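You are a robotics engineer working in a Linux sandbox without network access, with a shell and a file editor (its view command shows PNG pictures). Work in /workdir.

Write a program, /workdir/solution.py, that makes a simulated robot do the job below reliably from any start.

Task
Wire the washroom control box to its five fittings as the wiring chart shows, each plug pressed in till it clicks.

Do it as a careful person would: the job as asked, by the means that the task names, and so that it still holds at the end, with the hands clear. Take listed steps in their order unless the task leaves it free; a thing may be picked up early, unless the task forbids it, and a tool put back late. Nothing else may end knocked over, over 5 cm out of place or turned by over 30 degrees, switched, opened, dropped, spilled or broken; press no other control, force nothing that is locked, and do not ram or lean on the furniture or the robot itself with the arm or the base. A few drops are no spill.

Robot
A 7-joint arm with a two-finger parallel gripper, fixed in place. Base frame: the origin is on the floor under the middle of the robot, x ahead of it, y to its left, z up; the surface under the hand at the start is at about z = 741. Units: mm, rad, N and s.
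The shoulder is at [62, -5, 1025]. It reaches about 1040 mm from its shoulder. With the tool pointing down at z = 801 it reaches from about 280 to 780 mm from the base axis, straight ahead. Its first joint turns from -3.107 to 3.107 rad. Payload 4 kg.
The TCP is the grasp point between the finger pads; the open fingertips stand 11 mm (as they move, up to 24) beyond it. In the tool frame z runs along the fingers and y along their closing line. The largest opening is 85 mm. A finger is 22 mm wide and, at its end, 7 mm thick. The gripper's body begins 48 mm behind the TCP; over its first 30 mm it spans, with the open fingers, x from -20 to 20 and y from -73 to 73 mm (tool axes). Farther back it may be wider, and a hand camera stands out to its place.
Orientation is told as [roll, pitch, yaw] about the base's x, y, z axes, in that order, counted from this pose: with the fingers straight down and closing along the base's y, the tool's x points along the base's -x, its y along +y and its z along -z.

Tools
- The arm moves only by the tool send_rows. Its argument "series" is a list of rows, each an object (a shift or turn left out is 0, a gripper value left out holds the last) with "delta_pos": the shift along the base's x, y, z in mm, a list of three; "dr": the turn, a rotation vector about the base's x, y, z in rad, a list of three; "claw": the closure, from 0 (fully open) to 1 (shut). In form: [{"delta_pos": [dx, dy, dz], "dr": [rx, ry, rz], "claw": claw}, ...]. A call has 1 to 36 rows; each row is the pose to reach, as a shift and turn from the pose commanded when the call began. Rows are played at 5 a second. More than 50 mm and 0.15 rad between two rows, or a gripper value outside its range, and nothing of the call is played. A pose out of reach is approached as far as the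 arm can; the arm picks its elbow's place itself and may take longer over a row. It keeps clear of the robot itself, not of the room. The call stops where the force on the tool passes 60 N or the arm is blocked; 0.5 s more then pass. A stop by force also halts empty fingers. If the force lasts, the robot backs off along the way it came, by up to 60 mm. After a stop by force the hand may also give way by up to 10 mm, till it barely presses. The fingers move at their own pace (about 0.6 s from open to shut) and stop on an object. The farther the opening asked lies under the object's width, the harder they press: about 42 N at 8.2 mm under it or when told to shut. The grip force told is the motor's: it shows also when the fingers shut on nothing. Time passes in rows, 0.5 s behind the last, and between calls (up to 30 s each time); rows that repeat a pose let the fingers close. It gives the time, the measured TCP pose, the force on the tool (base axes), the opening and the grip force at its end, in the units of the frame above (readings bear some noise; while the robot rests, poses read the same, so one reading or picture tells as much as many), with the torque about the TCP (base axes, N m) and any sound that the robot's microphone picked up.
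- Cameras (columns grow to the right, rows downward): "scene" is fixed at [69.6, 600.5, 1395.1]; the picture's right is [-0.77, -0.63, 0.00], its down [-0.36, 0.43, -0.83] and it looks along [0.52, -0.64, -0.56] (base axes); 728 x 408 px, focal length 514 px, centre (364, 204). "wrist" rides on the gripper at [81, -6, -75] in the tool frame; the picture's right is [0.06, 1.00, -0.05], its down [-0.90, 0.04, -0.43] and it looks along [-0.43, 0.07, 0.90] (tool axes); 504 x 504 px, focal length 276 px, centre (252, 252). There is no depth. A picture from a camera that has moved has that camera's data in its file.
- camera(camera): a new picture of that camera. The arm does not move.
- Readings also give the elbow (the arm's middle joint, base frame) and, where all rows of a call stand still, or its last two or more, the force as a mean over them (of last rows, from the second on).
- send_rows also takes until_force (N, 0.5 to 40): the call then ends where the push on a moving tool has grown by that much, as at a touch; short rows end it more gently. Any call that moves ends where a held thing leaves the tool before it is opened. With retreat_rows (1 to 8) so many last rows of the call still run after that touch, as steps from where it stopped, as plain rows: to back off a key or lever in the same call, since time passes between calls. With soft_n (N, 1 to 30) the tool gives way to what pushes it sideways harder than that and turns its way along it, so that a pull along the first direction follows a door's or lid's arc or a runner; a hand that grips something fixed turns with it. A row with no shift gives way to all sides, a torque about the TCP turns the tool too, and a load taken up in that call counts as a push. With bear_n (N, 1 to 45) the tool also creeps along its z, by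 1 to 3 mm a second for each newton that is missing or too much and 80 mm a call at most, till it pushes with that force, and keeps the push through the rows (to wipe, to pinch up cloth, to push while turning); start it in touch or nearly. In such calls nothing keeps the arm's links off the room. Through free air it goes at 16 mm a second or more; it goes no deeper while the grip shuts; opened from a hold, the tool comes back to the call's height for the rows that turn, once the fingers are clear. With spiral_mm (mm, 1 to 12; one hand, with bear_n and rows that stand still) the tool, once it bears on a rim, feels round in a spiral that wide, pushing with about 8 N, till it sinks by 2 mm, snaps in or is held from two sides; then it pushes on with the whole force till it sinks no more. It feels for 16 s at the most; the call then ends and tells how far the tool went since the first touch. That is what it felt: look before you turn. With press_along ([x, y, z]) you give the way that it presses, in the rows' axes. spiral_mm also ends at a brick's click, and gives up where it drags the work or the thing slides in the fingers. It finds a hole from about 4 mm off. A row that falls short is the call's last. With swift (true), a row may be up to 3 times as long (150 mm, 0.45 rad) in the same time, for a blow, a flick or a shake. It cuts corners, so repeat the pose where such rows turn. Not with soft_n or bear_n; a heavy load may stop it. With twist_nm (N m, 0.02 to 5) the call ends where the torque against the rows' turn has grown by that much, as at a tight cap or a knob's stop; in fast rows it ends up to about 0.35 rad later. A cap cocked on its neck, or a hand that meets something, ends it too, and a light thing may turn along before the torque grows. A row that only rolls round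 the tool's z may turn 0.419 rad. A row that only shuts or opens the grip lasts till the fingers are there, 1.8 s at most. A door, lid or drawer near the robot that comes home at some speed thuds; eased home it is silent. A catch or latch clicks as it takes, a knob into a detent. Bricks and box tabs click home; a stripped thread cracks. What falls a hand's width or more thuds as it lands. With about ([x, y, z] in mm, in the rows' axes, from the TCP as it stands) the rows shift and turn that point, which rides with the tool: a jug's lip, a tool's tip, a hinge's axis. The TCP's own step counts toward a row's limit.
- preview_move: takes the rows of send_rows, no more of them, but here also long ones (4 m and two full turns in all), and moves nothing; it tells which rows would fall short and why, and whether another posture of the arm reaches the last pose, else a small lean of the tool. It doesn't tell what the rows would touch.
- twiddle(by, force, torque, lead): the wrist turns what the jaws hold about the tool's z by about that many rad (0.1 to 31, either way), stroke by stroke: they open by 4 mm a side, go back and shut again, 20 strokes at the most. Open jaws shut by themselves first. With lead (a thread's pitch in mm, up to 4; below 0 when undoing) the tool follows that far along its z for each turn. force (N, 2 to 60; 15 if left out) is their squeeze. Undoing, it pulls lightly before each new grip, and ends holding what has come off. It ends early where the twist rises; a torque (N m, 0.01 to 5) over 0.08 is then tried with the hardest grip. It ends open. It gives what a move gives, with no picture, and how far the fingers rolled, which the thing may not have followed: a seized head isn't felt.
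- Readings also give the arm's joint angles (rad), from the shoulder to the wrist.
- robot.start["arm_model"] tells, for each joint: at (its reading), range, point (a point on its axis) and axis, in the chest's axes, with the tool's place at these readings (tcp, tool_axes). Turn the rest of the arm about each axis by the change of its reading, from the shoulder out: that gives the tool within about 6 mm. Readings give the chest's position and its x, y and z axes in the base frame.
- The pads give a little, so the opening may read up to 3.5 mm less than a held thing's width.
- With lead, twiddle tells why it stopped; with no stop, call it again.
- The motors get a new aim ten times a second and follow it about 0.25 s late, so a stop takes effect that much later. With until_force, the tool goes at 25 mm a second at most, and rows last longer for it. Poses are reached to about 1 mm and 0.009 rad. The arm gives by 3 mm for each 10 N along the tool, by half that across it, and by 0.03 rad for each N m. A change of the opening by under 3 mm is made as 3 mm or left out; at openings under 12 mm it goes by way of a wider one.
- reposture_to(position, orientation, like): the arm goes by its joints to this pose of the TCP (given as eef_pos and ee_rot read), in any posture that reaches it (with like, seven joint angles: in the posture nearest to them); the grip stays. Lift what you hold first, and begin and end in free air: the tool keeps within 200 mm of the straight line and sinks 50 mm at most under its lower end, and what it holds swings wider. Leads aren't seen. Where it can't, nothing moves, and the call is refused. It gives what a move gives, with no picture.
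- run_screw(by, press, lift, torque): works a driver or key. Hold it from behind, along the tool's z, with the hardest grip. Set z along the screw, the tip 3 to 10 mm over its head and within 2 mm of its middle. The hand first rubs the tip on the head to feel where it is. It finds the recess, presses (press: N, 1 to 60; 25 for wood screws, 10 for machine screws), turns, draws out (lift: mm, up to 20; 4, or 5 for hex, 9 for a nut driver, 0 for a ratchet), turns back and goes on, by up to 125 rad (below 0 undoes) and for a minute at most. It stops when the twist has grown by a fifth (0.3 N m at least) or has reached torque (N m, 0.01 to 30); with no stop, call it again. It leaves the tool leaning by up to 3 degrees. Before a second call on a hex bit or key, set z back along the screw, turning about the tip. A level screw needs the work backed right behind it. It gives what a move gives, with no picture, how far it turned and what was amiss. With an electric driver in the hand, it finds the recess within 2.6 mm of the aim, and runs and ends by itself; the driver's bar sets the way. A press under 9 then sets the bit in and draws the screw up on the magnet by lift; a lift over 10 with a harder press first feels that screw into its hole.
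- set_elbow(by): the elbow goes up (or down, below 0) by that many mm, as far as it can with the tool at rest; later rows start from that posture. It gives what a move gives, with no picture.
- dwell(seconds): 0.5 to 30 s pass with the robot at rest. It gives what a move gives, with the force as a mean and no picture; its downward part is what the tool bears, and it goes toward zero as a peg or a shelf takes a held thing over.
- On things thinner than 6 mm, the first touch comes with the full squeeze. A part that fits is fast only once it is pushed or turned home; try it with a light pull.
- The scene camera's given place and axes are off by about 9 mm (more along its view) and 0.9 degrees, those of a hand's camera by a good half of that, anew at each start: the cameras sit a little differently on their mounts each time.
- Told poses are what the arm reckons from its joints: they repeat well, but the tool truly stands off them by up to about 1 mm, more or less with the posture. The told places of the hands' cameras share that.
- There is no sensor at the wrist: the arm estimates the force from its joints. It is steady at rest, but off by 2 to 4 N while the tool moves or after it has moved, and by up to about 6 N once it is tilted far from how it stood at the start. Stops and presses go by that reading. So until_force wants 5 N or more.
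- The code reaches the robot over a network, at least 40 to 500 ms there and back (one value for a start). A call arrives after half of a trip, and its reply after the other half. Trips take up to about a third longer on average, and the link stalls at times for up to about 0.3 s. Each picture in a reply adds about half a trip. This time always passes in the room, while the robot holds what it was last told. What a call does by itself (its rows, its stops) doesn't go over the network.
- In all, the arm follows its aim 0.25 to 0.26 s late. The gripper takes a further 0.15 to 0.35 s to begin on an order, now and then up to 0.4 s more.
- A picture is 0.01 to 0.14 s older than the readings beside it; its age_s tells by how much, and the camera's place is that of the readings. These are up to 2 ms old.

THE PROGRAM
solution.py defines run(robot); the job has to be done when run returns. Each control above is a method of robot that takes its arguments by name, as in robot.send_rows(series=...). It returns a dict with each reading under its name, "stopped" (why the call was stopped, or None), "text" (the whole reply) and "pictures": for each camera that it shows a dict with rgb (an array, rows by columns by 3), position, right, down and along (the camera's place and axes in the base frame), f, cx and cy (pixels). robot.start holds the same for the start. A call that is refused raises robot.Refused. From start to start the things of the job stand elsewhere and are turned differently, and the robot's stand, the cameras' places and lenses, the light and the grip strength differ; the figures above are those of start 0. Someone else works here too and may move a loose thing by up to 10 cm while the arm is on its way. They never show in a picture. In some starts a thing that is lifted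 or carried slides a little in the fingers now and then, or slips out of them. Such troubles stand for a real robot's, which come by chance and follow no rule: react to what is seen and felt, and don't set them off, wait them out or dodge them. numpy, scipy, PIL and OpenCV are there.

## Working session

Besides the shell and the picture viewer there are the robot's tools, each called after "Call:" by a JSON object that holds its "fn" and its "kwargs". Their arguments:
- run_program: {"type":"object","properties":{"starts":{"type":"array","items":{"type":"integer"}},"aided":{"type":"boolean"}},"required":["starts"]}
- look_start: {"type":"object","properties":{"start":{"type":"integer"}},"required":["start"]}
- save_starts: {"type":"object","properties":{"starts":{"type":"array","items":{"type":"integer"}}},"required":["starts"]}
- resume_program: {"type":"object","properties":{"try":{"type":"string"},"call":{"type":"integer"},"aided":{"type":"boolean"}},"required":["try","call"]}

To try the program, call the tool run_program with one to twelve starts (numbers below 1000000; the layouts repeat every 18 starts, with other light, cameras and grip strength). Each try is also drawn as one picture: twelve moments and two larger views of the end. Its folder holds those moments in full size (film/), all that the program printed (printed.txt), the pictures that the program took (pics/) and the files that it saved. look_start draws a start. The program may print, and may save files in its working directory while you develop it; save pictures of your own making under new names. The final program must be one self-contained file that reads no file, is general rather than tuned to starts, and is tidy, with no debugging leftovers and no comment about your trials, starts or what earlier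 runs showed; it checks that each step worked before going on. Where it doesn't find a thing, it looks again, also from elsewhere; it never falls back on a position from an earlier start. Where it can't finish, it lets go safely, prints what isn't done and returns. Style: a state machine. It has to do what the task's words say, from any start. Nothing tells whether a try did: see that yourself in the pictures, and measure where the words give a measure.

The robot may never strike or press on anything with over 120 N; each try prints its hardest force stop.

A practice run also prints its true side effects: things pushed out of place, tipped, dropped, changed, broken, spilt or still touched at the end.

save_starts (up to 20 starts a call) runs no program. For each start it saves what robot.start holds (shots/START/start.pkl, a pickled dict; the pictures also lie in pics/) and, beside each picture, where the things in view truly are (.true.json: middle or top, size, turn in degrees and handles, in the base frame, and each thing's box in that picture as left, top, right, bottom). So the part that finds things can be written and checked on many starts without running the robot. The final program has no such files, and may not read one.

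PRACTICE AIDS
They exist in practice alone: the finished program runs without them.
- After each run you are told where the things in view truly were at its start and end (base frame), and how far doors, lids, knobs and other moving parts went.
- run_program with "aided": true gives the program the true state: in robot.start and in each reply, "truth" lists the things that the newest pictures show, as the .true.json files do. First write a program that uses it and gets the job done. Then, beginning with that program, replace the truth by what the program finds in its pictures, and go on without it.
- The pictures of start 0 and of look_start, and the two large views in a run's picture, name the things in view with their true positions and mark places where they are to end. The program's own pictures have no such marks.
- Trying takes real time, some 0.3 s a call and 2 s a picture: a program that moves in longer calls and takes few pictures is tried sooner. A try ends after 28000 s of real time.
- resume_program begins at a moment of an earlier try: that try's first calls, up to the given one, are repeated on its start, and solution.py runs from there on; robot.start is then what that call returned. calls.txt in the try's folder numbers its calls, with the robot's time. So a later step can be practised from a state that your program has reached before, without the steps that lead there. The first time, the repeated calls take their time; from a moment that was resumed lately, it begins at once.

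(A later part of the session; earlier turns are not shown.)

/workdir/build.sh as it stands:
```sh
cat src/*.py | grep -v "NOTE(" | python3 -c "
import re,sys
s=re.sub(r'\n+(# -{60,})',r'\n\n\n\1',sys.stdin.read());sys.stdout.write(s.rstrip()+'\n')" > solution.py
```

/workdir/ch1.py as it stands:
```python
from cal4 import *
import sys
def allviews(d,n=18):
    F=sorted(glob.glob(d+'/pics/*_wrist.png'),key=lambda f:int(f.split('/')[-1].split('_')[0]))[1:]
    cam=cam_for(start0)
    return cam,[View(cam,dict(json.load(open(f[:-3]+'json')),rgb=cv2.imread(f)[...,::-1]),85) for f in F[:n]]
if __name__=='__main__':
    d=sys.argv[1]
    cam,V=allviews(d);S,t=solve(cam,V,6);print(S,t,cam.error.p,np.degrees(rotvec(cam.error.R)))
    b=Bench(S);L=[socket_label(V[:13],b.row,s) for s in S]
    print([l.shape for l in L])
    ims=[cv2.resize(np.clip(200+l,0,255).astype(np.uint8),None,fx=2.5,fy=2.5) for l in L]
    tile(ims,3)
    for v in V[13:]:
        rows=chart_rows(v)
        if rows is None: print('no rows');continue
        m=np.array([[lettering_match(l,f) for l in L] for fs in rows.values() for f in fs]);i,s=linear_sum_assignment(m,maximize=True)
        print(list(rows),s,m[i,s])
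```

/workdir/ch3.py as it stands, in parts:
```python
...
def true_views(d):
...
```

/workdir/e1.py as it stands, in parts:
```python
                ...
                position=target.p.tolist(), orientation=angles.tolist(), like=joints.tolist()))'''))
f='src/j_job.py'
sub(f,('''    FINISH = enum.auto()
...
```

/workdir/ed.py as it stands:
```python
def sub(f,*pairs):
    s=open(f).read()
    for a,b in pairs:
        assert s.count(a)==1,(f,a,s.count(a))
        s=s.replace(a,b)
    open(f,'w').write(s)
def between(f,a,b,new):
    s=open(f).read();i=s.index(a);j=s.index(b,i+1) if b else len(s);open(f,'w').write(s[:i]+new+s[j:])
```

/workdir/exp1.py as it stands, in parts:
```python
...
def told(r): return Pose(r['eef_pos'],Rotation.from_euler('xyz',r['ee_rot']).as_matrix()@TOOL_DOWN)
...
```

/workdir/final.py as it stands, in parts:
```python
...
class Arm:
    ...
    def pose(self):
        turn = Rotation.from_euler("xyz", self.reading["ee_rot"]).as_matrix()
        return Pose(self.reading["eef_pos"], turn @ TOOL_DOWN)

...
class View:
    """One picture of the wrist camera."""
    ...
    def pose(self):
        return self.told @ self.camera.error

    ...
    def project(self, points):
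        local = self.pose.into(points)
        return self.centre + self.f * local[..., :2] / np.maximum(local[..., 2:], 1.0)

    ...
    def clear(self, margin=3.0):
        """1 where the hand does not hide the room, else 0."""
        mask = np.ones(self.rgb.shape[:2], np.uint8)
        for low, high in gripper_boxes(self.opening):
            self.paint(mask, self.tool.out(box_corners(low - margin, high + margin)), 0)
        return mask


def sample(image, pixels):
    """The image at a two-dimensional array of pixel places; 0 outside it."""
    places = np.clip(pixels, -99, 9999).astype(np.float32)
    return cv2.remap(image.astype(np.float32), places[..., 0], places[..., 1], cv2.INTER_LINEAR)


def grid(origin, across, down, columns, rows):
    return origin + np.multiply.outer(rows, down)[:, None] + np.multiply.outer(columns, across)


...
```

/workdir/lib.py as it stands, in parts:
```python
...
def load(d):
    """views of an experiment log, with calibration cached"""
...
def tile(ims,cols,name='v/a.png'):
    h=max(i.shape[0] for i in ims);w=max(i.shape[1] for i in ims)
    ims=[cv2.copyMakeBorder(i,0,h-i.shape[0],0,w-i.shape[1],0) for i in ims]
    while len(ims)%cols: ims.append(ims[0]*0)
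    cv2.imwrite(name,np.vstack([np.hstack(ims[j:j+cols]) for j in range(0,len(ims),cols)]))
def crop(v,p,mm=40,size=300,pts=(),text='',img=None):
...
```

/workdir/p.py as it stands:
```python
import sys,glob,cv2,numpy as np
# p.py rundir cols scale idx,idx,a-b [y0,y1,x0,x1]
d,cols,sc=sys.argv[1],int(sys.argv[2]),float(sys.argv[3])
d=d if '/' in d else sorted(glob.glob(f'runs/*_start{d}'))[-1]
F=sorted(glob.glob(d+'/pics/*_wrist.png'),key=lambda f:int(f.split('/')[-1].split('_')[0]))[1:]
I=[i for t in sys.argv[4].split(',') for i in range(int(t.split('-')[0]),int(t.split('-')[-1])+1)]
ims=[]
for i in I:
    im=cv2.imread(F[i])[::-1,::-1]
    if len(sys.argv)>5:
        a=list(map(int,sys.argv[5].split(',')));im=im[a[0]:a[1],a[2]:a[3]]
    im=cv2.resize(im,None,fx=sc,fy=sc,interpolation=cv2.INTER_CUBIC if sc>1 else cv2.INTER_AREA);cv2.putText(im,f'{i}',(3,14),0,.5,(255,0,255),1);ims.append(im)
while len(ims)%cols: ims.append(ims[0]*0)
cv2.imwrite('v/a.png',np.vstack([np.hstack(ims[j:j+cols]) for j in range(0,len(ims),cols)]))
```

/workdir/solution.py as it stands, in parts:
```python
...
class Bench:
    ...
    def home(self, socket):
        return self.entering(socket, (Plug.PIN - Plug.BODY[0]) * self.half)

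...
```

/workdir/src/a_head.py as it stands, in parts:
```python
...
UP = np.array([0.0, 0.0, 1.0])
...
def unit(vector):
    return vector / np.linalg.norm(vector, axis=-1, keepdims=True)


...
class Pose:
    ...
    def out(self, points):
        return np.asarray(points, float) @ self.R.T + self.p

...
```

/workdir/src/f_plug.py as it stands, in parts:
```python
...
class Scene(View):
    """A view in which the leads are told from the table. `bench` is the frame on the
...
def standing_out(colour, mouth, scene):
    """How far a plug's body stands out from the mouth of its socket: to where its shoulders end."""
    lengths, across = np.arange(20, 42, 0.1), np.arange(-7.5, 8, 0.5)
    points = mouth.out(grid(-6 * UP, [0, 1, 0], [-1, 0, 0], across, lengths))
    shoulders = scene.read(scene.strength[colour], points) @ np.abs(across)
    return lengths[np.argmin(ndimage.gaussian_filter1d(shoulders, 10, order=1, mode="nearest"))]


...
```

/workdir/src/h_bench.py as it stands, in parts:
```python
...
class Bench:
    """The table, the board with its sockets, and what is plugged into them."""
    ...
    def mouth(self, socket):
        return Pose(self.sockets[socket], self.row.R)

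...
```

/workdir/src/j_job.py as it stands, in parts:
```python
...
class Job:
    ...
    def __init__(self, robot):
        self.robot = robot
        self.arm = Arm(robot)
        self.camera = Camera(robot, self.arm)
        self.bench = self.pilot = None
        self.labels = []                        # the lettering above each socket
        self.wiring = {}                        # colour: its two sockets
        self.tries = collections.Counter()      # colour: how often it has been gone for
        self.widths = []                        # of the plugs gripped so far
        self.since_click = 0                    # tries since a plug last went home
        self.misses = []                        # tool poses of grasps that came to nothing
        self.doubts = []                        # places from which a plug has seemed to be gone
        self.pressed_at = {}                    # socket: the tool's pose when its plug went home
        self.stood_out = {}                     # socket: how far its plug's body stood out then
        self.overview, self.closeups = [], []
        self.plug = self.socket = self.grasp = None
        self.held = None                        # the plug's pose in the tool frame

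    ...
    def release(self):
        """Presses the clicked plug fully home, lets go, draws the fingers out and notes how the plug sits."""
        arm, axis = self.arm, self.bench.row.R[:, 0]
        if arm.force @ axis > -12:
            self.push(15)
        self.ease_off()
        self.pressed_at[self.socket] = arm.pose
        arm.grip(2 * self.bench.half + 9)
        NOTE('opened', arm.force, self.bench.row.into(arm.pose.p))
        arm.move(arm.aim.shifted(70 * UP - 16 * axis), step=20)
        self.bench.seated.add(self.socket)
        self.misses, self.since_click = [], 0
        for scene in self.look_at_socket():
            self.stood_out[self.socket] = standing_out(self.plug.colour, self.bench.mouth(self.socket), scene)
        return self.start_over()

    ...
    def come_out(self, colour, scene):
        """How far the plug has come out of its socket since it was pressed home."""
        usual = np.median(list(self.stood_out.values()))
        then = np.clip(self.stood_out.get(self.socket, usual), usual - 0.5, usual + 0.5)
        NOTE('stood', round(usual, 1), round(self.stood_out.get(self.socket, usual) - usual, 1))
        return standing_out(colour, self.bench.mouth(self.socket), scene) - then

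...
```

```bash
cd /workdir && grep -n "def standing_out" -A22 src/*.py | cut -d- -f3-; sed -n 1,19p src/f_plug.py; cat > so1.py <<'E'
from ch3 import *
COL=['red','black','green','red','green','black','blue','yellow','yellow','blue']
def steep_views(d):
    cam,V,C,S=true_views(d);b=Bench(S);out=[]
    F=sorted(glob.glob(d+'/pics/*_wrist.png'),key=lambda f:int(f.split('/')[-1].split('_')[0]))[1:]
    for i,f in enumerate(F):
        j=json.load(open(f[:-3]+'json'));aim=np.array(j['position'])+220*np.array(j['along'])
        D=[np.linalg.norm(b.mouth(k).out([-13,0,0])-aim) for k in range(10)];k=int(np.argmin(D))
        if D[k]<7 and j['along'][2]<-0.79: out.append((i,k,Scene(View(cam,dict(j,rgb=cv2.imread(f)[...,::-1]),85.),b.frame)))
    return b,out
if __name__=='__main__':
    b,L=steep_views(sys.argv[1]);ims=[]
    for i,k,s in L:
        v=standing_out(COL[k],b.mouth(k),s);print(i,k,COL[k],round(v,2),'dip',round(float(np.arcsin(-s.told.R[2,2])),2),end=' | ')
        if k in map(int,sys.argv[2].split(',')): ims.append(crop(s,b.mouth(k).out([-13,0,0]),30,240,[(b.mouth(k).p,(0,255,0))],f'{i} s{k} {v:.2f}'))
    tile(ims[:10],5)
E
sleep 3; python3 so1.py runs/039_start147998 0,3
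```

```text
src/f_plug.py:233:def standing_out(colour, mouth, scene):
    """How far a plug's body stands out from the mouth of its socket: to where its shoulders end."""
    lengths, across = np.arange(20, 42, 0.1), np.arange(-7.5, 8, 0.5)
    points = mouth.out(grid(-6 * UP, [0, 1, 0], [-1, 0, 0], across, lengths))
    shoulders = scene.read(scene.strength[colour], points) @ np.abs(across)
    return lengths[np.argmin(ndimage.gaussian_filter1d(shoulders, 10, order=1, mode="nearest"))]


def distinct(found, least):
    """The best of each group of overlapping (likeness, plug) pairs."""
    kept = []
    for score, plug in sorted(found, key=lambda pair: -pair[0]):
        if score > least and not any(plug.overlaps(other) or other.overlaps(plug) for _, other in kept):
            kept.append((score, plug))
    return kept

# ---------------------------------------------------------------- leads and plugs

HUES = {"red": 0, "yellow": 47, "green": 120, "blue": 220}
COLOURS = (*HUES, "black")


def colour_strengths(tint):
    """For each lead colour, how clearly (from 0 to over 1) each pixel has it. `tint` is the picture
    divided by the colour of its pale ground."""
    hue, saturation, value = cv2.split(cv2.cvtColor(tint.astype(np.float32), cv2.COLOR_RGB2HSV))
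    vivid = np.maximum(saturation * value / np.maximum(value, 0.45) - 0.1, 0) / 0.42
    strengths = {colour: vivid * np.clip((30 - np.abs((hue - centre + 180) % 360 - 180)) / 14, 0, 1)
                 for colour, centre in HUES.items()}
    dark = np.clip((0.72 - value) / 0.42, 0, 1)
    black = dark * np.clip(2.2 - 3 * vivid, 0, 1)
    return dict(strengths, black=black, dark=dark, any=np.maximum(vivid, dark))


23 1 black 28.3 dip 1.14 | 33 5 black 27.0 dip 1.14 | 43 2 green 27.4 dip 1.15 | 69 4 green 26.6 dip 1.14 | 79 7 yellow 26.4 dip 1.15 | 89 8 yellow 26.4 dip 1.15 | 99 6 blue 26.6 dip 1.14 | 109 9 blue 26.2 dip 1.14 | 119 3 red 26.6 dip 1.15 | 129 0 red 28.5 dip 0.95 | 130 0 red 28.5 dip 0.95 | 137 0 red 28.3 dip 0.94 | 138 0 red 28.4 dip 0.95 | 145 0 red 28.3 dip 0.95 | 146 0 red 28.3 dip 0.95 | 153 0 red 28.3 dip 0.95 | 154 0 red 28.3 dip 0.95 | 161 0 red 29.4 dip 0.95 | 162 0 red 28.6 dip 0.95 | 169 0 red 28.6 dip 0.95 | 170 0 red 28.6 dip 0.95 | 177 0 red 28.5 dip 0.95 | 178 0 red 28.4 dip 0.95 | 185 0 red 28.7 dip 0.95 | 186 0 red 28.6 dip 0.95 | 193 0 red 29.1 dip 0.95 | 194 0 red 29.0 dip 0.95 | 201 0 red 28.5 dip 0.95 | 202 0 red 28.4 dip 0.95 | 209 0 red 28.8 dip 0.95 | 210 0 red 28.7 dip 0.95 | 217 0 red 28.7 dip 0.95 | 218 0 red 28.6 dip 0.95 | 225 0 red 29.0 dip 0.95 | 226 0 red 28.9 dip 0.95 | 228 1 black 28.4 dip 1.15 | 235 1 black 28.0 dip 1.14 | 236 1 black 28.0 dip 1.14 | 238 2 green 27.4 dip 1.15 | 240 3 red 26.8 dip 1.15 | 242 4 green 27.2 dip 1.14 | 244 5 black 27.1 dip 1.14 | 246 6 blue 26.6 dip 1.14 | 248 7 yellow 26.6 dip 1.15 | 250 8 yellow 26.5 dip 1.15 | 252 9 blue 26.1 dip 1.15 | 
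```

View /workdir/v/a.png

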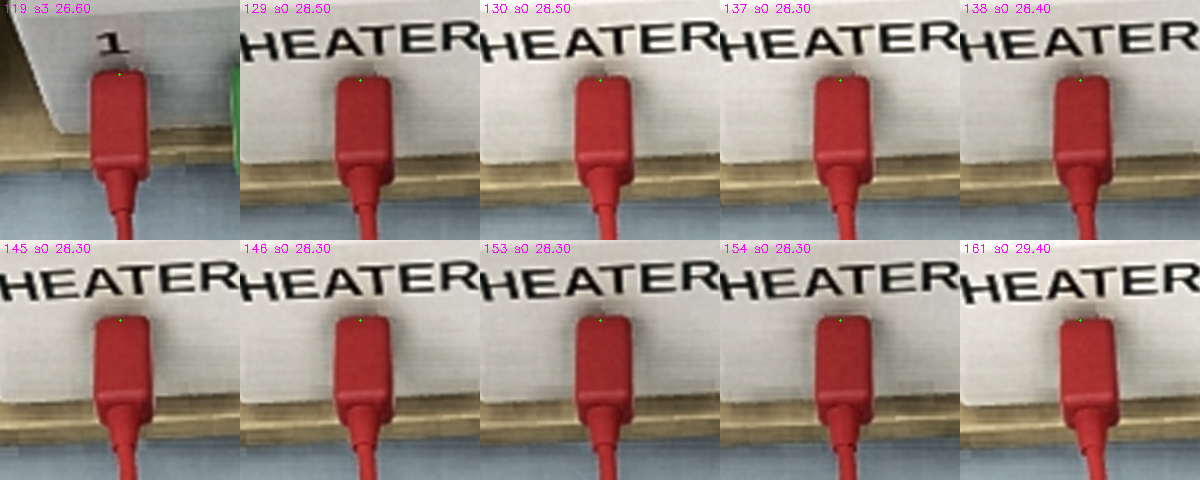

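```bash
cd /workdir && cat > so2.py <<'E'
from so1 import *
def label_shift(V,b,k,s):
    """how far (mm) the label seems to stand out of the face in the steep view, against the calibration views"""
    row,socket=b.row,b.sockets[k];w=9 if 3<=k<=7 else 16
    pts=grid(socket,-row.R[:,1],-UP,np.arange(-w,w+.1,.25),np.arange(-26,-10,.25))
    big=grid(socket,-row.R[:,1],-UP,np.arange(-w-5,w+5.1,.25),np.arange(-32,-4,.25))
    v=max(V,key=lambda v:sample(v.clear(0),v.project(pts)).mean()**20*(unit(socket-v.pose.p)@row.R[:,0])**3/np.linalg.norm(socket-v.pose.p))
    m=cv2.matchTemplate(sample(s.grey,s.project(big)),sample(v.grey,v.project(pts)),cv2.TM_CCOEFF_NORMED)
    i,j=np.unravel_index(m.argmax(),m.shape);r=unit(socket+18*UP-s.pose.p)@row.R
    return (i*.25-6)*r[0]/-r[2]
def one(d):
    cam,V,C,S=true_views(d);b,L=steep_views(d);R={}
    for i,k,s in L: R.setdefault(k,[]).append((standing_out(COL[k],b.mouth(k),s),label_shift(V,b,k,s)))
    return d[5:]+' n '+' '.join(str(len(R[k])) for k in range(10))+'\n raw  '+' '.join(f'{R[k][-1][0]:5.1f}' for k in range(10))+'\n corr '+' '.join(f'{R[k][-1][0]-R[k][-1][1]:5.1f}' for k in range(10))
if __name__=='__main__':
    print('\n'.join(Pool(2).map(one,sorted(glob.glob(sys.argv[1])))))
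E
python3 so2.py 'runs/039_*'
```

```text
multiprocessing.pool.RemoteTraceback: 
"""
Traceback (most recent call last):
  File "/workdir/so2.py", line 14, in one
    return d[5:]+' n '+' '.join(str(len(R[k])) for k in range(10))+'\n raw  '+' '.join(f'{R[k][-1][0]:5.1f}' for k in range(10))+'\n corr '+' '.join(f'{R[k][-1][0]-R[k][-1][1]:5.1f}' for k in range(10))
                       ~~~~~~~~^^^^^^^^^^^^^^^^^^^^^^^^^^^^^^^^^^^
  File "/workdir/so2.py", line 14, in <genexpr>
    return d[5:]+' n '+' '.join(str(len(R[k])) for k in range(10))+'\n raw  '+' '.join(f'{R[k][-1][0]:5.1f}' for k in range(10))+'\n corr '+' '.join(f'{R[k][-1][0]-R[k][-1][1]:5.1f}' for k in range(10))
                                        ~^^^
KeyError: 0
"""

The above exception was the direct cause of the following exception:

Traceback (most recent call last):
  File "/workdir/so2.py", line 16, in <module>
    print('\n'.join(Pool(2).map(one,sorted(glob.glob(sys.argv[1])))))
                    ~~~~~~~~~~~^^^^^^^^^^^^^^^^^^^^^^^^^^^^^^^^^^^^
KeyError: 0
```

```bash
cd /workdir && python3 - <<'E'
from ed import *
sub('so2.py',("    return d[5:]+' n '","    N=[len(R.get(k,())) for k in range(10)];[R.setdefault(k,[(np.nan,np.nan)]) for k in range(10)]\n    return d[5:]+' n '"),("str(len(R[k]))","str(N[k])"))
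E
python3 so2.py 'runs/039_*'
```

```text
039_start108000 n 2 2 2 2 2 2 2 2 2 2
 raw   25.8  26.7  26.1  26.1  26.4  27.2  26.8  26.9  27.1  26.7
 corr  27.9  28.2  27.7  27.7  27.6  28.4  27.9  28.3  28.1  27.9
039_start127999 n 2 2 2 2 2 2 2 2 2 2
 raw   23.5  23.6  23.4  23.4  23.4  23.9  23.8  23.9  23.6  24.3
 corr  25.0  24.8  24.5  24.2  24.4  24.7  25.2  24.9  24.3  25.3
039_start147998 n 26 4 2 2 2 2 2 2 2 2
 raw   28.9  28.0  27.4  26.8  27.2  27.1  26.6  26.6  26.5  26.1
 corr  25.2  25.0  25.0  24.4  24.9  24.8  25.7  25.8  25.3  25.3
039_start167997 n 2 2 2 2 2 2 2 2 2 2
 raw   28.3  28.4  27.2  27.2  27.0  27.5  27.1  27.6  27.3  27.0
 corr  28.1  27.7  26.9  27.1  27.0  27.6  27.2  27.7  27.6  27.3
039_start187996 n 2 2 2 2 2 2 2 2 2 2
 raw   26.9  27.4  26.6  26.6  26.2  27.4  26.7  27.2  26.4  25.8
 corr  26.2  27.3  26.3  26.6  26.3  27.3  26.7  27.1  26.8  26.4
039_start207995 n 2 2 2 2 2 2 2 2 2 2
 raw   25.7  26.0  25.3  25.5  25.4  26.0  25.8  26.3  26.0  25.9
 corr  25.9  26.0  25.7  25.8  25.8  26.1  25.9  26.4  25.9  25.9
039_start227994 n 2 2 2 2 2 2 2 2 2 2
 raw   24.4  24.5  24.4  24.4  24.1  24.7  24.7  25.0  24.8  25.0
 corr  24.7  25.1  25.1  24.8  24.5  25.3  24.8  25.4  25.1  25.1
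039_start247993 n 2 2 2 2 2 2 2 2 2 2
 raw   26.9  27.4  26.8  27.4  26.9  27.4  27.1  27.6  27.0  27.0
 corr  27.1  27.6  27.3  27.7  27.2  27.4  27.3  27.8  27.5  27.2
039_start267992 n 3 4 2 2 2 2 2 2 2 2
 raw   28.4  27.9  28.2  28.6  27.8  29.2  28.4  28.6  27.9  27.5
 corr  28.4  28.3  28.8  29.0  28.2  29.6  28.8  29.3  28.6  28.4
039_start600021 n 0 2 2 2 2 2 2 2 2 2
 raw    nan  26.4  25.3  25.3  25.4  25.9  25.7  25.6  25.3  25.3
 corr   nan  26.0  24.9  25.0  25.0  25.8  26.0  26.0  25.6  25.4
```

```bash
cd /workdir && python3 so1.py runs/039_start267992 1; cp v/a.png v/c.png; echo; python3 so1.py runs/039_start600021 7,8; python3 -c "
import cv2,numpy as np
a,c=cv2.imread('v/a.png'),cv2.imread('v/c.png');cv2.imwrite('v/a.png',np.vstack([c,a])[:,:960])"
```

```text
23 7 yellow 28.3 dip 1.15 | 33 8 yellow 28.2 dip 1.14 | 43 1 black 28.2 dip 1.15 | 53 5 black 28.5 dip 1.14 | 63 6 blue 28.3 dip 1.14 | 73 9 blue 27.7 dip 1.15 | 99 3 red 28.8 dip 1.15 | 109 0 red 28.4 dip 1.15 | 119 2 green 28.3 dip 1.15 | 129 4 green 27.8 dip 1.15 | 130 0 red 28.4 dip 1.15 | 132 1 black 29.3 dip 1.15 | 139 1 black 28.5 dip 1.15 | 140 0 red 28.4 dip 1.14 | 142 1 black 27.9 dip 1.15 | 144 2 green 28.2 dip 1.15 | 146 3 red 28.6 dip 1.15 | 148 4 green 27.8 dip 1.15 | 150 5 black 29.2 dip 1.15 | 152 6 blue 28.4 dip 1.15 | 154 7 yellow 28.6 dip 1.15 | 156 8 yellow 27.9 dip 1.15 | 158 9 blue 27.5 dip 1.15 | 
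23 1 black 26.7 dip 0.95 | 33 5 black 26.1 dip 1.14 | 43 6 blue 25.5 dip 1.15 | 53 9 blue 25.2 dip 1.15 | 63 3 red 25.3 dip 1.15 | 98 2 green 25.3 dip 1.15 | 124 4 green 24.9 dip 1.14 | 134 8 yellow 25.4 dip 1.15 | 144 7 yellow 25.8 dip 1.15 | 146 1 black 26.4 dip 0.95 | 148 2 green 25.3 dip 1.15 | 150 3 red 25.3 dip 1.15 | 152 4 green 25.4 dip 1.15 | 154 5 black 25.9 dip 1.15 | 156 6 blue 25.7 dip 1.15 | 158 7 yellow 25.6 dip 1.15 | 160 8 yellow 25.3 dip 1.15 | 162 9 blue 25.3 dip 1.15 | 
```

View /workdir/v/a.png

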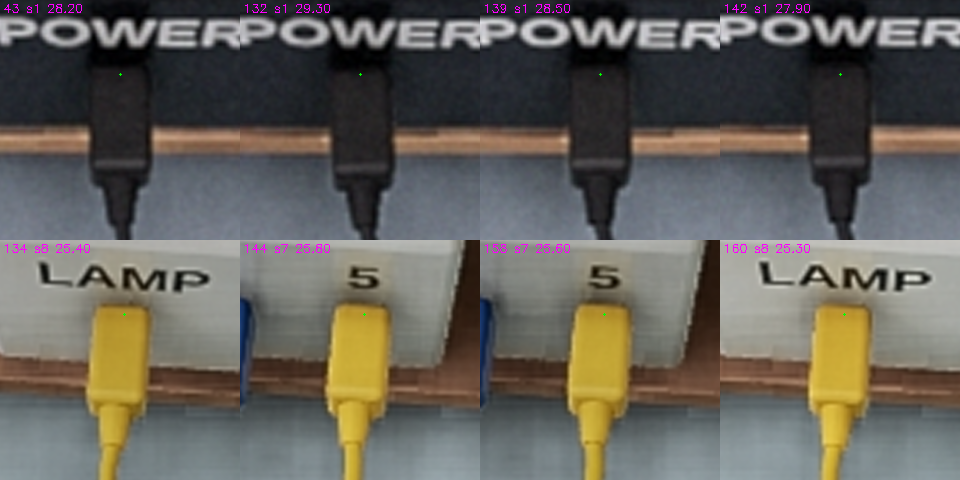

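```bash
cd /workdir && ls runs/039_start600021/film; python3 p.py 600021 3 1.6 157,159,161 150,380,130,390
```

```text
00_0s.png
01_43s.png
02_92s.png
03_144s.png
04_222s.png
05_328s.png
06_467s.png
07_658s.png
08_927s.png
09_1083s.png
10_1269s.png
11_1408s.png
```

View /workdir/v/a.png

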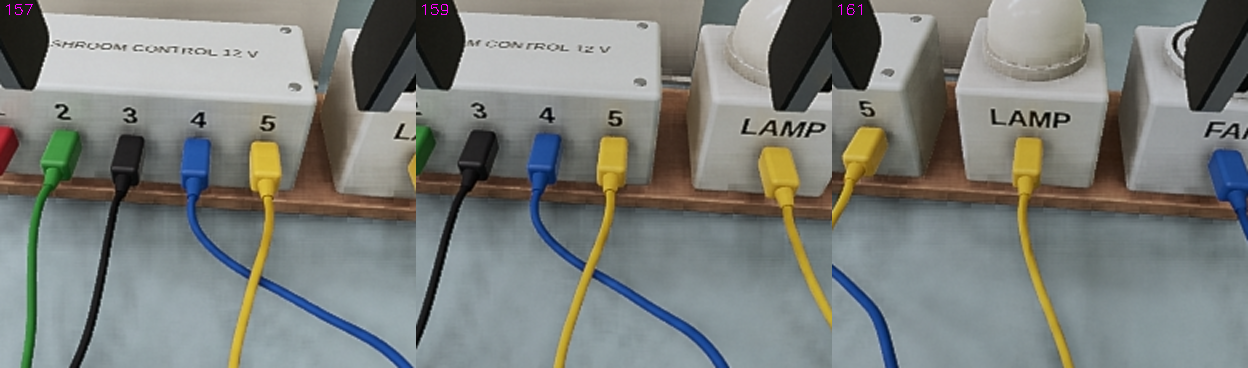

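View /workdir/runs/039_start600021/film.png

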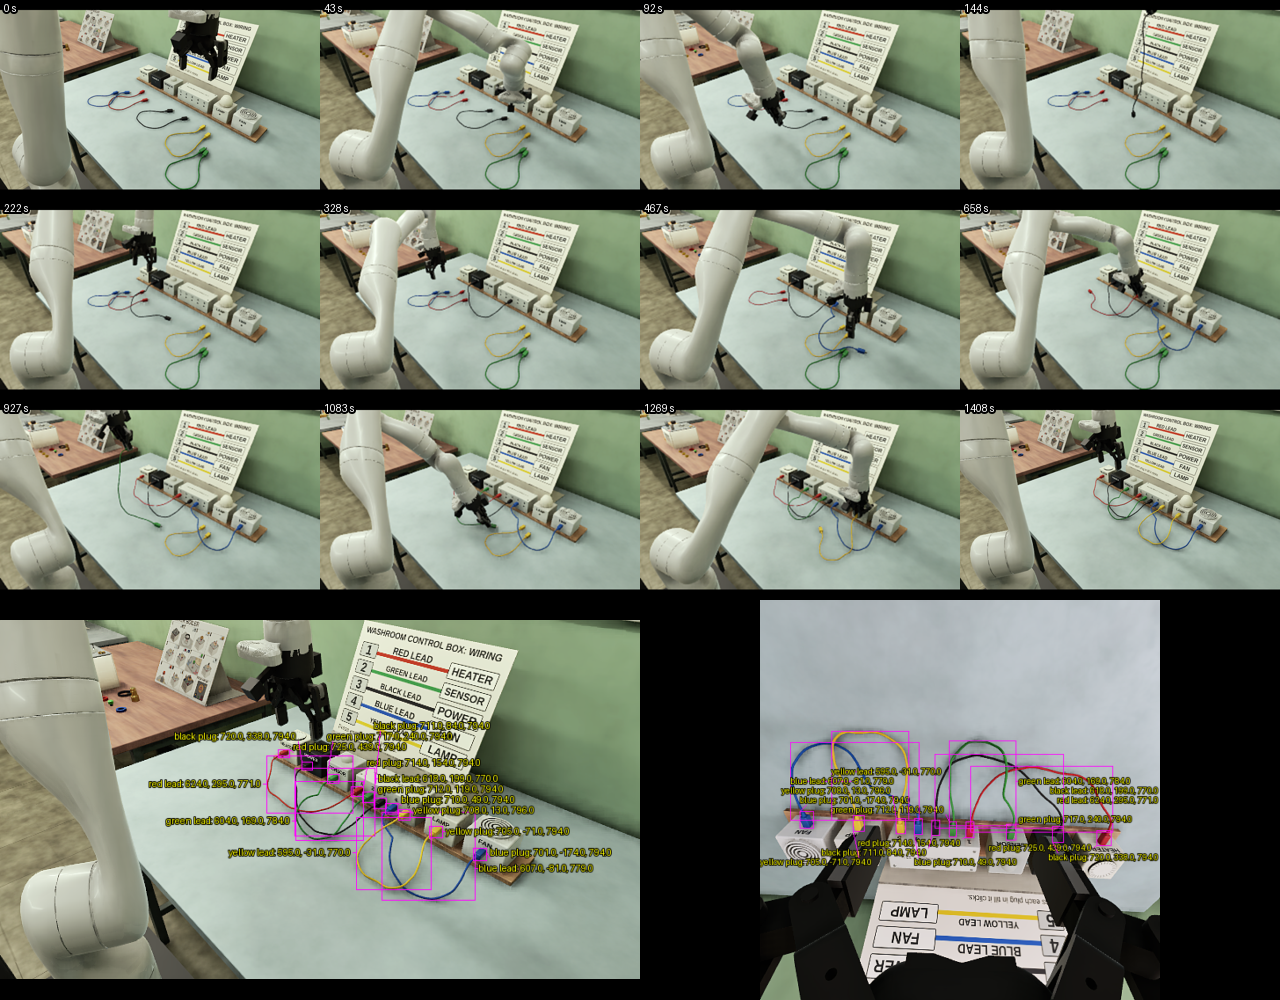

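```bash
cd /workdir && python3 - <<'E'
from ed import *
sub('src/j_job.py',
("        self.pressed_at = {} ","        self.clicks = collections.Counter()     # socket: how often a plug has gone home in it\n        self.pressed_at = {} "),
("        self.bench.seated.add(self.socket)\n","        self.bench.seated.add(self.socket)\n        self.clicks[self.socket] += 1\n"),
('''        """How far the plug has come out of its socket since it was pressed home."""
        usual = np.median(list(self.stood_out.values()))
        then = np.clip(self.stood_out.get(self.socket, usual), usual - 0.5, usual + 0.5)
''','''        """How far the plug has come out of its socket since it was pressed home. A plug that sat
        unlike the others even then is believed to have been home only after a second click."""
        usual = np.median(list(self.stood_out.values()))
        then = self.stood_out.get(self.socket, usual)
        if self.clicks[self.socket] < 2:
            then = np.clip(then, usual - 0.5, usual + 0.5)
'''))
E
sh build.sh && cp solution.py final_v5.py && diff final_v4.py final_v5.py; python3 -m py_compile solution.py; grep -n "NOTE\|open(\|pickle\|truth" solution.py
```

```text
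1211a1212
>         self.clicks = collections.Counter()     # socket: how often a plug has gone home in it
1612a1614
>         self.clicks[self.socket] += 1
1649c1651,1652
<         """How far the plug has come out of its socket since it was pressed home."""
---
>         """How far the plug has come out of its socket since it was pressed home. A plug that sat
>         unlike the others even then is believed to have been home only after a second click."""
1651c1654,1656
<         then = np.clip(self.stood_out.get(self.socket, usual), usual - 0.5, usual + 0.5)
---
>         then = self.stood_out.get(self.socket, usual)
>         if self.clicks[self.socket] < 2:
>             then = np.clip(then, usual - 0.5, usual + 0.5)
```

Call:
{"fn": "run_program", "kwargs": {"starts": [147998,287991,307990,327989,347988,367987,387986,407985,427984,447983,467984]}}

```text
start 147998: the program ran to its end; ended at 1359 s after 524 calls; force stops 0; side effects: none; picture: runs/041_start147998/film.png
truly, at the start (base frame, mm): red lead middle [504.0, 288.0, 751.0]; red plug middle [599.0, 320.0, 756.0], turned -107.0 degrees; red plug middle [630.0, 197.0, 756.0], turned -117.0 degrees; green lead middle [410.0, -215.0, 751.0]; green plug middle [479.0, -100.0, 756.0], turned -30.0 degrees; green plug middle [476.0, -158.0, 756.0], turned -31.0 degrees; black lead middle [513.0, 56.0, 751.0]; black plug middle [627.0, 87.0, 756.0], turned -91.0 degrees; black plug middle [626.0, 23.0, 756.0], turned -90.0 degrees; blue lead middle [547.0, 457.0, 751.0]; blue plug middle [635.0, 455.0, 756.0], turned -123.0 degrees; blue plug middle [673.0, 405.0, 756.0], turned -99.0 degrees; yellow lead middle [542.0, -16.0, 752.0]; yellow plug middle [614.0, -40.0, 756.0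], turned -123.0 degrees; yellow plug middle [594.0, -156.0, 756.0], turned -123.0 degrees
truly, at the end (base frame, mm): red lead middle [598.0, 290.0, 771.0]; red plug middle [700.0, 431.0, 795.0], turned -92.0 degrees; red plug middle [687.0, 146.0, 795.0], turned -93.0 degrees; green lead middle [579.0, 177.0, 768.0]; green plug middle [691.0, 232.0, 795.0], turned -92.0 degrees; green plug middle [686.0, 111.0, 795.0], turned -93.0 degrees; black lead middle [594.0, 190.0, 769.0]; black plug middle [684.0, 76.0, 794.0], turned 88.0 degrees; black plug middle [695.0, 331.0, 795.0], turned -93.0 degrees; blue lead middle [573.0, -61.0, 769.0]; blue plug middle [683.0, 41.0, 795.0], turned -92.0 degrees; blue plug middle [673.0, -182.0, 795.0], turned -93.0 degrees; yellow lead middle [591.0, 9.0, 768.0]; yellow plug middle [681.0, 6.0, 795.0], turned -92.0 degrees; yellow plug middle [678.0, -79.0, 795.0], turned -92.0 degrees

start 287991: the program ran to its end; ended at 1234 s after 508 calls; force stops 0; side effects: none; picture: runs/041_start287991/film.png
truly, at the start (base frame, mm): red lead middle [524.0, 366.0, 752.0]; red plug middle [652.0, 361.0, 755.0], turned -90.0 degrees; red plug middle [609.0, 291.0, 755.0], turned -114.0 degrees; green lead middle [411.0, -126.0, 751.0]; green plug middle [526.0, -119.0, 755.0], turned -101.0 degrees; green plug middle [519.0, -135.0, 755.0], turned -86.0 degrees; black lead middle [534.0, 155.0, 751.0]; black plug middle [629.0, 138.0, 755.0], turned -130.0 degrees; black plug middle [630.0, 50.0, 755.0], turned -126.0 degrees; blue lead middle [467.0, 458.0, 751.0]; blue plug middle [547.0, 460.0, 755.0], turned -101.0 degrees; blue plug middle [593.0, 417.0, 756.0], turned -128.0 degrees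; yellow lead middle [511.0, -35.0, 751.0]; yellow plug middle [634.0, -44.0, 755.0], turned -97.0 degrees; yellow plug middle [607.0, -87.0, 755.0], turned -95.0 degrees
truly, at the end (base frame, mm): red lead middle [621.0, 292.0, 776.0]; red plug middle [725.0, 438.0, 794.0], turned -92.0 degrees; red plug middle [713.0, 154.0, 794.0], turned -93.0 degrees; green lead middle [611.0, 196.0, 781.0]; green plug middle [712.0, 119.0, 794.0], turned 88.0 degrees; green plug middle [717.0, 240.0, 794.0], turned -92.0 degrees; black lead middle [618.0, 199.0, 774.0]; black plug middle [711.0, 84.0, 794.0], turned 88.0 degrees; black plug middle [721.0, 338.0, 794.0], turned -92.0 degrees; blue lead middle [607.0, -84.0, 780.0]; blue plug middle [701.0, -174.0, 794.0], turned 88.0 degrees; blue plug middle [709.0, 49.0, 794.0], turned -92.0 degrees; yellow lead middle [596.0, -8.0, 767.0]; yellow plug middle [708.0, 13.0, 794.0], turned -92.0 degrees; yellow plug middle [705.0, -71.0, 794.0], turned -92.0 degrees

start 307990: the program ran to its end; ended at 1270 s after 488 calls; force stops 0; side effects: none; picture: runs/041_start307990/film.png
truly, at the start (base frame, mm): red lead middle [508.0, 174.0, 739.0]; red plug middle [647.0, 214.0, 743.0], turned -93.0 degrees; red plug middle [598.0, 137.0, 743.0], turned -80.0 degrees; green lead middle [506.0, -302.0, 739.0]; green plug middle [635.0, -257.0, 743.0], turned -78.0 degrees; green plug middle [604.0, -325.0, 743.0], turned -81.0 degrees; black lead middle [543.0, -20.0, 739.0]; black plug middle [619.0, -30.0, 748.0], turned -136.0 degrees; black plug middle [668.0, -39.0, 743.0], turned -85.0 degrees; blue lead middle [585.0, 400.0, 739.0]; blue plug middle [722.0, 476.0, 743.0], turned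 -75.0 degrees; blue plug middle [675.0, 318.0, 743.0], turned -94.0 degrees; yellow lead middle [445.0, -42.0, 739.0]; yellow plug middle [548.0, -29.0, 744.0], turned -129.0 degrees; yellow plug middle [563.0, -113.0, 743.0], turned -117.0 degrees
truly, at the end (base frame, mm): red lead middle [625.0, 251.0, 761.0]; red plug middle [707.0, 91.0, 783.0], turned -95.0 degrees; red plug middle [728.0, 371.0, 783.0], turned 86.0 degrees; green lead middle [596.0, 120.0, 759.0]; green plug middle [713.0, 173.0, 783.0], turned -94.0 degrees; green plug middle [704.0, 54.0, 783.0], turned -94.0 degrees; black lead middle [626.0, 131.0, 768.0]; black plug middle [701.0, 17.0, 783.0], turned 168.0 degrees; black plug middle [720.0, 271.0, 783.0], turned -94.0 degrees; blue lead middle [585.0, -120.0, 757.0]; blue plug middle [698.0, -20.0, 783.0], turned -94.0 degrees; blue plug middle [682.0, -240.0, 784.0], turned -94.0 degrees; yellow lead middle [598.0, -119.0, 761.0]; yellow plug middle [690.0, -137.0, 783.0], turned -94.0 degrees; yellow plug middle [696.0, -56.0, 783.0], turned -94.0 degrees

start 327989: the program ran to its end; ended at 1347 s after 516 calls; force stops 0; side effects: none; picture: runs/041_start327989/film.png
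truly, at the start (base frame, mm): red lead middle [468.0, 229.0, 741.0]; red plug middle [576.0, 306.0, 745.0], turned -72.0 degrees; red plug middle [584.0, 205.0, 745.0], turned -81.0 degrees; green lead middle [437.0, -114.0, 742.0]; green plug middle [560.0, -82.0, 745.0], turned -94.0 degrees; green plug middle [540.0, -198.0, 745.0], turned -116.0 degrees; black lead middle [534.0, 160.0, 741.0]; black plug middle [639.0, 190.0, 745.0], turned -80.0 degrees; black plug middle [657.0, 126.0, 745.0], turned -96.0 degrees; blue lead middle [433.0, 533.0, 741.0]; blue plug middle [581.0, 513.0, 745.0], turned -117.0 degrees; blue plug middle [467.0, 418.0, 745.0], turned -132.0 degrees; yellow lead middle [423.0, -42.0, 744.0]; yellow plug middle [511.0, 14.0, 745.0], turned -60.0 degrees; yellow plug middle [543.0, -22.0, 745.0], turned -78.0 degrees
truly, at the end (base frame, mm): red lead middle [594.0, 317.0, 763.0]; red plug middle [678.0, 157.0, 785.0], turned -93.0 degrees; red plug middle [692.0, 440.0, 785.0], turned 87.0 degrees; green lead middle [566.0, 183.0, 761.0]; green plug middle [682.0, 241.0, 785.0], turned -93.0 degrees; green plug middle [676.0, 121.0, 784.0], turned -93.0 degrees; black lead middle [583.0, 203.0, 762.0]; black plug middle [674.0, 85.0, 784.0], turned 87.0 degrees; black plug middle [687.0, 340.0, 784.0], turned -93.0 degrees; blue lead middle [560.0, -52.0, 757.0]; blue plug middle [672.0, 50.0, 785.0], turned -92.0 degrees; blue plug middle [661.0, -172.0, 784.0], turned -93.0 degrees; yellow lead middle [562.0, -30.0, 760.0]; yellow plug middle [670.0, 14.0, 785.0], turned -93.0 degrees; yellow plug middle [666.0, -69.0, 785.0], turned -93.0 degrees

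start 347988: the program ran to its end; ended at 1292 s after 513 calls; force stops 0; side effects: none; picture: runs/041_start347988/film.png
truly, at the start (base frame, mm): red lead middle [538.0, 179.0, 750.0]; red plug middle [642.0, 145.0, 754.0], turned -140.0 degrees; red plug middle [628.0, 94.0, 754.0], turned -114.0 degrees; green lead middle [530.0, -235.0, 753.0]; green plug middle [616.0, -254.0, 754.0], turned -150.0 degrees; green plug middle [616.0, -357.0, 754.0], turned -135.0 degrees; black lead middle [523.0, 22.0, 750.0]; black plug middle [599.0, 73.0, 754.0], turned -84.0 degrees; black plug middle [666.0, 26.0, 754.0], turned -89.0 degrees; blue lead middle [455.0, 378.0, 750.0]; blue plug middle [557.0, 420.0, 754.0], turned -67.0 degrees; blue plug middle [573.0, 293.0, 754.0], turned -122.0 degrees; yellow lead middle [515.0, -124.0, 750.0]; yellow plug middle [622.0, -57.0, 754.0], turned -84.0 degrees; yellow plug middle [642.0, -186.0, 755.0], turned -86.0 degrees
truly, at the end (base frame, mm): red lead middle [631.0, 233.0, 777.0]; red plug middle [705.0, 68.0, 795.0], turned -97.0 degrees; red plug middle [738.0, 347.0, 795.0], turned 84.0 degrees; green lead middle [615.0, 97.0, 771.0]; green plug middle [701.0, 31.0, 795.0], turned -97.0 degrees; green plug middle [715.0, 149.0, 795.0], turned -96.0 degrees; black lead middle [613.0, 132.0, 765.0]; black plug middle [726.0, 247.0, 795.0], turned -96.0 degrees; black plug middle [697.0, -6.0, 795.0], turned -97.0 degrees; blue lead middle [575.0, -130.0, 767.0]; blue plug middle [692.0, -43.0, 795.0], turned -96.0 degrees; blue plug middle [667.0, -262.0, 795.0], turned -97.0 degrees; yellow lead middle [590.0, -112.0, 770.0]; yellow plug middle [679.0, -160.0, 795.0], turned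 -97.0 degrees; yellow plug middle [688.0, -80.0, 795.0], turned -96.0 degrees

start 367987: the program ran to its end; ended at 1295 s after 494 calls; force stops 0; side effects: none; picture: runs/041_start367987/film.png
truly, at the start (base frame, mm): red lead middle [519.0, 281.0, 751.0]; red plug middle [637.0, 244.0, 751.0], turned -123.0 degrees; red plug middle [603.0, 190.0, 751.0], turned -123.0 degrees; green lead middle [517.0, -238.0, 746.0]; green plug middle [633.0, -165.0, 751.0], turned -77.0 degrees; green plug middle [627.0, -271.0, 751.0], turned -89.0 degrees; black lead middle [481.0, 18.0, 748.0]; black plug middle [573.0, 96.0, 751.0], turned -43.0 degrees; black plug middle [599.0, 25.0, 752.0], turned -76.0 degrees; blue lead middle [430.0, 316.0, 746.0]; blue plug middle [527.0, 386.0, 751.0], turned -70.0 degrees; blue plug middle [549.0, 326.0, 751.0], turned -70.0 degrees; yellow lead middle [509.0, -52.0, 746.0]; yellow plug middle [645.0, -30.0, 751.0], turned -97.0 degrees; yellow plug middle [604.0, -106.0, 751.0], turned -98.0 degrees
truly, at the end (base frame, mm): red lead middle [594.0, 255.0, 767.0]; red plug middle [698.0, 396.0, 792.0], turned -91.0 degrees; red plug middle [690.0, 117.0, 792.0], turned -92.0 degrees; green lead middle [580.0, 142.0, 766.0]; green plug middle [693.0, 197.0, 793.0], turned -91.0 degrees; green plug middle [690.0, 79.0, 792.0], turned -91.0 degrees; black lead middle [593.0, 155.0, 766.0]; black plug middle [689.0, 41.0, 792.0], turned 88.0 degrees; black plug middle [695.0, 296.0, 792.0], turned -91.0 degrees; blue lead middle [577.0, -97.0, 764.0]; blue plug middle [688.0, 3.0, 792.0], turned -91.0 degrees; blue plug middle [683.0, -217.0, 792.0], turned -91.0 degrees; yellow lead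 middle [580.0, -89.0, 764.0]; yellow plug middle [687.0, -35.0, 792.0], turned -91.0 degrees; yellow plug middle [685.0, -114.0, 792.0], turned -91.0 degrees

start 387986: the program ran to its end; ended at 1162 s after 472 calls; force stops 0; side effects: none; picture: runs/041_start387986/film.png
truly, at the start (base frame, mm): red lead middle [451.0, 188.0, 749.0]; red plug middle [481.0, 155.0, 754.0], turned -172.0 degrees; red plug middle [574.0, 145.0, 751.0], turned -127.0 degrees; green lead middle [444.0, -261.0, 748.0]; green plug middle [538.0, -217.0, 751.0], turned -63.0 degrees; green plug middle [562.0, -244.0, 751.0], turned -71.0 degrees; black lead middle [482.0, -50.0, 746.0]; black plug middle [614.0, -14.0, 751.0], turned -89.0 degrees; black plug middle [569.0, -70.0, 751.0], turned -50.0 degrees; blue lead middle [474.0, 306.0, 747.0]; blue plug middle [577.0, 316.0, 751.0], turned -115.0 degrees; blue plug middle [590.0, 233.0, 751.0], turned -108.0 degrees; yellow lead middle [492.0, -218.0, 746.0]; yellow plug middle [617.0, -151.0, 751.0], turned -69.0 degrees; yellow plug middle [593.0, -280.0, 751.0], turned -118.0 degrees
truly, at the end (base frame, mm): red lead middle [579.0, 158.0, 773.0]; red plug middle [670.0, 36.0, 790.0], turned 91.0 degrees; red plug middle [663.0, 319.0, 790.0], turned -88.0 degrees; green lead middle [560.0, 71.0, 764.0]; green plug middle [668.0, 120.0, 790.0], turned -88.0 degrees; green plug middle [671.0, 0.0, 790.0], turned -89.0 degrees; black lead middle [571.0, 76.0, 765.0]; black plug middle [672.0, -35.0, 790.0], turned 91.0 degrees; black plug middle [665.0, 219.0, 790.0], turned -88.0 degrees; blue lead middle [570.0, -182.0, 764.0]; blue plug middle [673.0, -71.0, 790.0], turned -88.0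 degrees; blue plug middle [679.0, -293.0, 790.0], turned -88.0 degrees; yellow lead middle [569.0, -167.0, 762.0]; yellow plug middle [674.0, -107.0, 790.0], turned -88.0 degrees; yellow plug middle [676.0, -190.0, 790.0], turned -89.0 degrees

start 407985: the program ran to its end; ended at 1354 s after 479 calls; force stops 0; side effects: none; picture: runs/041_start407985/film.png
truly, at the start (base frame, mm): red lead middle [540.0, 208.0, 740.0]; red plug middle [641.0, 323.0, 744.0], turned -40.0 degrees; red plug middle [630.0, 213.0, 744.0], turned -59.0 degrees; green lead middle [544.0, -256.0, 739.0]; green plug middle [632.0, -187.0, 744.0], turned -81.0 degrees; green plug middle [685.0, -283.0, 744.0], turned -68.0 degrees; black lead middle [475.0, 78.0, 739.0]; black plug middle [567.0, 85.0, 744.0], turned -95.0 degrees; black plug middle [603.0, 34.0, 744.0], turned -103.0 degrees; blue lead middle [504.0, 330.0, 741.0]; blue plug middle [617.0, 423.0, 744.0], turned -58.0 degrees; blue plug middle [591.0, 304.0, 744.0], turned -103.0 degrees; yellow lead middle [528.0, -113.0, 739.0]; yellow plug middle [600.0, -90.0, 744.0], turned -76.0 degrees; yellow plug middle [671.0, -120.0, 744.0], turned -105.0 degrees
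truly, at the end (base frame, mm): red lead middle [579.0, 229.0, 755.0]; red plug middle [659.0, 382.0, 783.0], turned -85.0 degrees; red plug middle [684.0, 100.0, 783.0], turned -86.0 degrees; green lead middle [590.0, 116.0, 760.0]; green plug middle [687.0, 64.0, 783.0], turned -85.0 degrees; green plug middle [676.0, 184.0, 783.0], turned -84.0 degrees; black lead middle [582.0, 151.0, 754.0]; black plug middle [668.0, 283.0, 783.0], turned -84.0 degrees; black plug middle [690.0, 29.0, 783.0], turned -86.0 degrees; blue lead middle [603.0, -131.0, 752.0]; blue plug middle [693.0, -7.0, 783.0], turned -84.0 degrees; blue plug middle [712.0, -228.0, 783.0], turned -86.0 degrees; yellow lead middle [591.0, -85.0, 755.0]; yellow plug middle [696.0, -42.0, 783.0], turned -85.0 degrees; yellow plug middle [703.0, -125.0, 783.0], turned -85.0 degrees

start 427984: the program ran to its end; ended at 1361 s after 483 calls; force stops 0; side effects: none; picture: runs/041_start427984/film.png
truly, at the start (base frame, mm): red lead middle [455.0, 243.0, 736.0]; red plug middle [539.0, 303.0, 738.0], turned -89.0 degrees; red plug middle [593.0, 211.0, 739.0], turned -99.0 degrees; green lead middle [417.0, -200.0, 734.0]; green plug middle [457.0, -58.0, 738.0], turned -2.0 degrees; green plug middle [498.0, -162.0, 738.0], turned -11.0 degrees; black lead middle [494.0, 130.0, 737.0]; black plug middle [579.0, 158.0, 739.0], turned -95.0 degrees; black plug middle [627.0, 113.0, 738.0], turned -120.0 degrees; blue lead middle [533.0, 487.0, 733.0]; blue plug middle [661.0, 473.0, 738.0], turned -111.0 degrees; blue plug middle [603.0, 400.0, 738.0], turned -141.0 degrees; yellow lead middle [503.0, 85.0, 733.0]; yellow plug middle [626.0, 61.0, 738.0], turned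 -89.0 degrees; yellow plug middle [579.0, 3.0, 738.0], turned -143.0 degrees
truly, at the end (base frame, mm): red lead middle [589.0, 314.0, 750.0]; red plug middle [689.0, 454.0, 778.0], turned -92.0 degrees; red plug middle [675.0, 173.0, 778.0], turned -93.0 degrees; green lead middle [577.0, 222.0, 777.0]; green plug middle [673.0, 136.0, 778.0], turned -93.0 degrees; green plug middle [679.0, 256.0, 778.0], turned 145.0 degrees; black lead middle [579.0, 231.0, 748.0]; black plug middle [684.0, 354.0, 778.0], turned -92.0 degrees; black plug middle [671.0, 100.0, 778.0], turned -94.0 degrees; blue lead middle [560.0, -41.0, 749.0]; blue plug middle [669.0, 63.0, 778.0], turned -92.0 degrees; blue plug middle [659.0, -158.0, 778.0], turned -93.0 degrees; yellow lead middle [575.0, -28.0, 756.0]; yellow plug middle [664.0, -55.0, 778.0], turned -93.0 degrees; yellow plug middle [667.0, 27.0, 779.0], turned -93.0 degrees

start 447983: the program ran to its end; ended at 1641 s after 597 calls; force stops 0; side effects: none; picture: runs/041_start447983/film.png
truly, at the start (base frame, mm): red lead middle [441.0, 214.0, 750.0]; red plug middle [568.0, 277.0, 755.0], turned -73.0 degrees; red plug middle [528.0, 213.0, 755.0], turned -55.0 degrees; green lead middle [483.0, -258.0, 750.0]; green plug middle [540.0, -185.0, 755.0], turned -71.0 degrees; green plug middle [619.0, -210.0, 755.0], turned -54.0 degrees; black lead middle [506.0, 64.0, 755.0]; black plug middle [601.0, 69.0, 755.0], turned -120.0 degrees; black plug middle [620.0, -23.0, 755.0], turned -117.0 degrees; blue lead middle [463.0, 364.0, 750.0]; blue plug middle [556.0, 398.0, 755.0], turned -90.0 degrees; blue plug middle [595.0, 330.0, 755.0], turned -90.0 degrees; yellow lead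 middle [474.0, -63.0, 750.0]; yellow plug middle [507.0, 74.0, 755.0], turned -38.0 degrees; yellow plug middle [616.0, -57.0, 755.0], turned -62.0 degrees
truly, at the end (base frame, mm): red lead middle [576.0, 304.0, 776.0]; red plug middle [679.0, 168.0, 794.0], turned -88.0 degrees; red plug middle [660.0, 449.0, 795.0], turned 94.0 degrees; green lead middle [565.0, 199.0, 772.0]; green plug middle [674.0, 251.0, 794.0], turned -86.0 degrees; green plug middle [682.0, 132.0, 794.0], turned -87.0 degrees; black lead middle [579.0, 217.0, 777.0]; black plug middle [666.0, 349.0, 794.0], turned -83.0 degrees; black plug middle [684.0, 96.0, 794.0], turned -88.0 degrees; blue lead middle [593.0, -76.0, 774.0]; blue plug middle [702.0, -162.0, 795.0], turned 94.0 degrees; blue plug middle [686.0, 59.0, 794.0], turned -86.0 degrees; yellow lead middle [602.0, -44.0, 773.0]; yellow plug middle [695.0, -59.0, 794.0], turned -86.0 degrees; yellow plug middle [689.0, 23.0, 794.0], turned -86.0 degrees

start 467984: the program ran to its end; ended at 1196 s after 475 calls; force stops 0; side effects: none; picture: runs/041_start467984/film.png
truly, at the start (base frame, mm): red lead middle [504.0, 288.0, 751.0]; red plug middle [599.0, 320.0, 756.0], turned -107.0 degrees; red plug middle [630.0, 197.0, 756.0], turned -117.0 degrees; green lead middle [410.0, -215.0, 751.0]; green plug middle [479.0, -100.0, 756.0], turned -30.0 degrees; green plug middle [476.0, -158.0, 756.0], turned -31.0 degrees; black lead middle [513.0, 56.0, 751.0]; black plug middle [627.0, 87.0, 756.0], turned -91.0 degrees; black plug middle [626.0, 23.0, 756.0], turned -90.0 degrees; blue lead middle [547.0, 457.0, 751.0]; blue plug middle [635.0, 455.0, 756.0], turned -123.0 degrees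; blue plug middle [673.0, 405.0, 756.0], turned -99.0 degrees; yellow lead middle [542.0, -16.0, 752.0]; yellow plug middle [614.0, -40.0, 756.0], turned -123.0 degrees; yellow plug middle [594.0, -156.0, 756.0], turned -123.0 degrees
truly, at the end (base frame, mm): red lead middle [600.0, 304.0, 786.0]; red plug middle [687.0, 146.0, 795.0], turned -93.0 degrees; red plug middle [700.0, 431.0, 795.0], turned 88.0 degrees; green lead middle [577.0, 160.0, 780.0]; green plug middle [686.0, 111.0, 794.0], turned 87.0 degrees; green plug middle [691.0, 232.0, 795.0], turned -92.0 degrees; black lead middle [594.0, 189.0, 774.0]; black plug middle [684.0, 76.0, 795.0], turned 87.0 degrees; black plug middle [695.0, 331.0, 795.0], turned -92.0 degrees; blue lead middle [573.0, -61.0, 769.0]; blue plug middle [683.0, 41.0, 795.0], turned -92.0 degrees; blue plug middle [673.0, -182.0, 795.0], turned -93.0 degrees; yellow lead middle [591.0, 9.0, 768.0]; yellow plug middle [681.0, 6.0, 795.0], turned -92.0 degrees; yellow plug middle [678.0, -79.0, 794.0], turned -92.0 degrees
```

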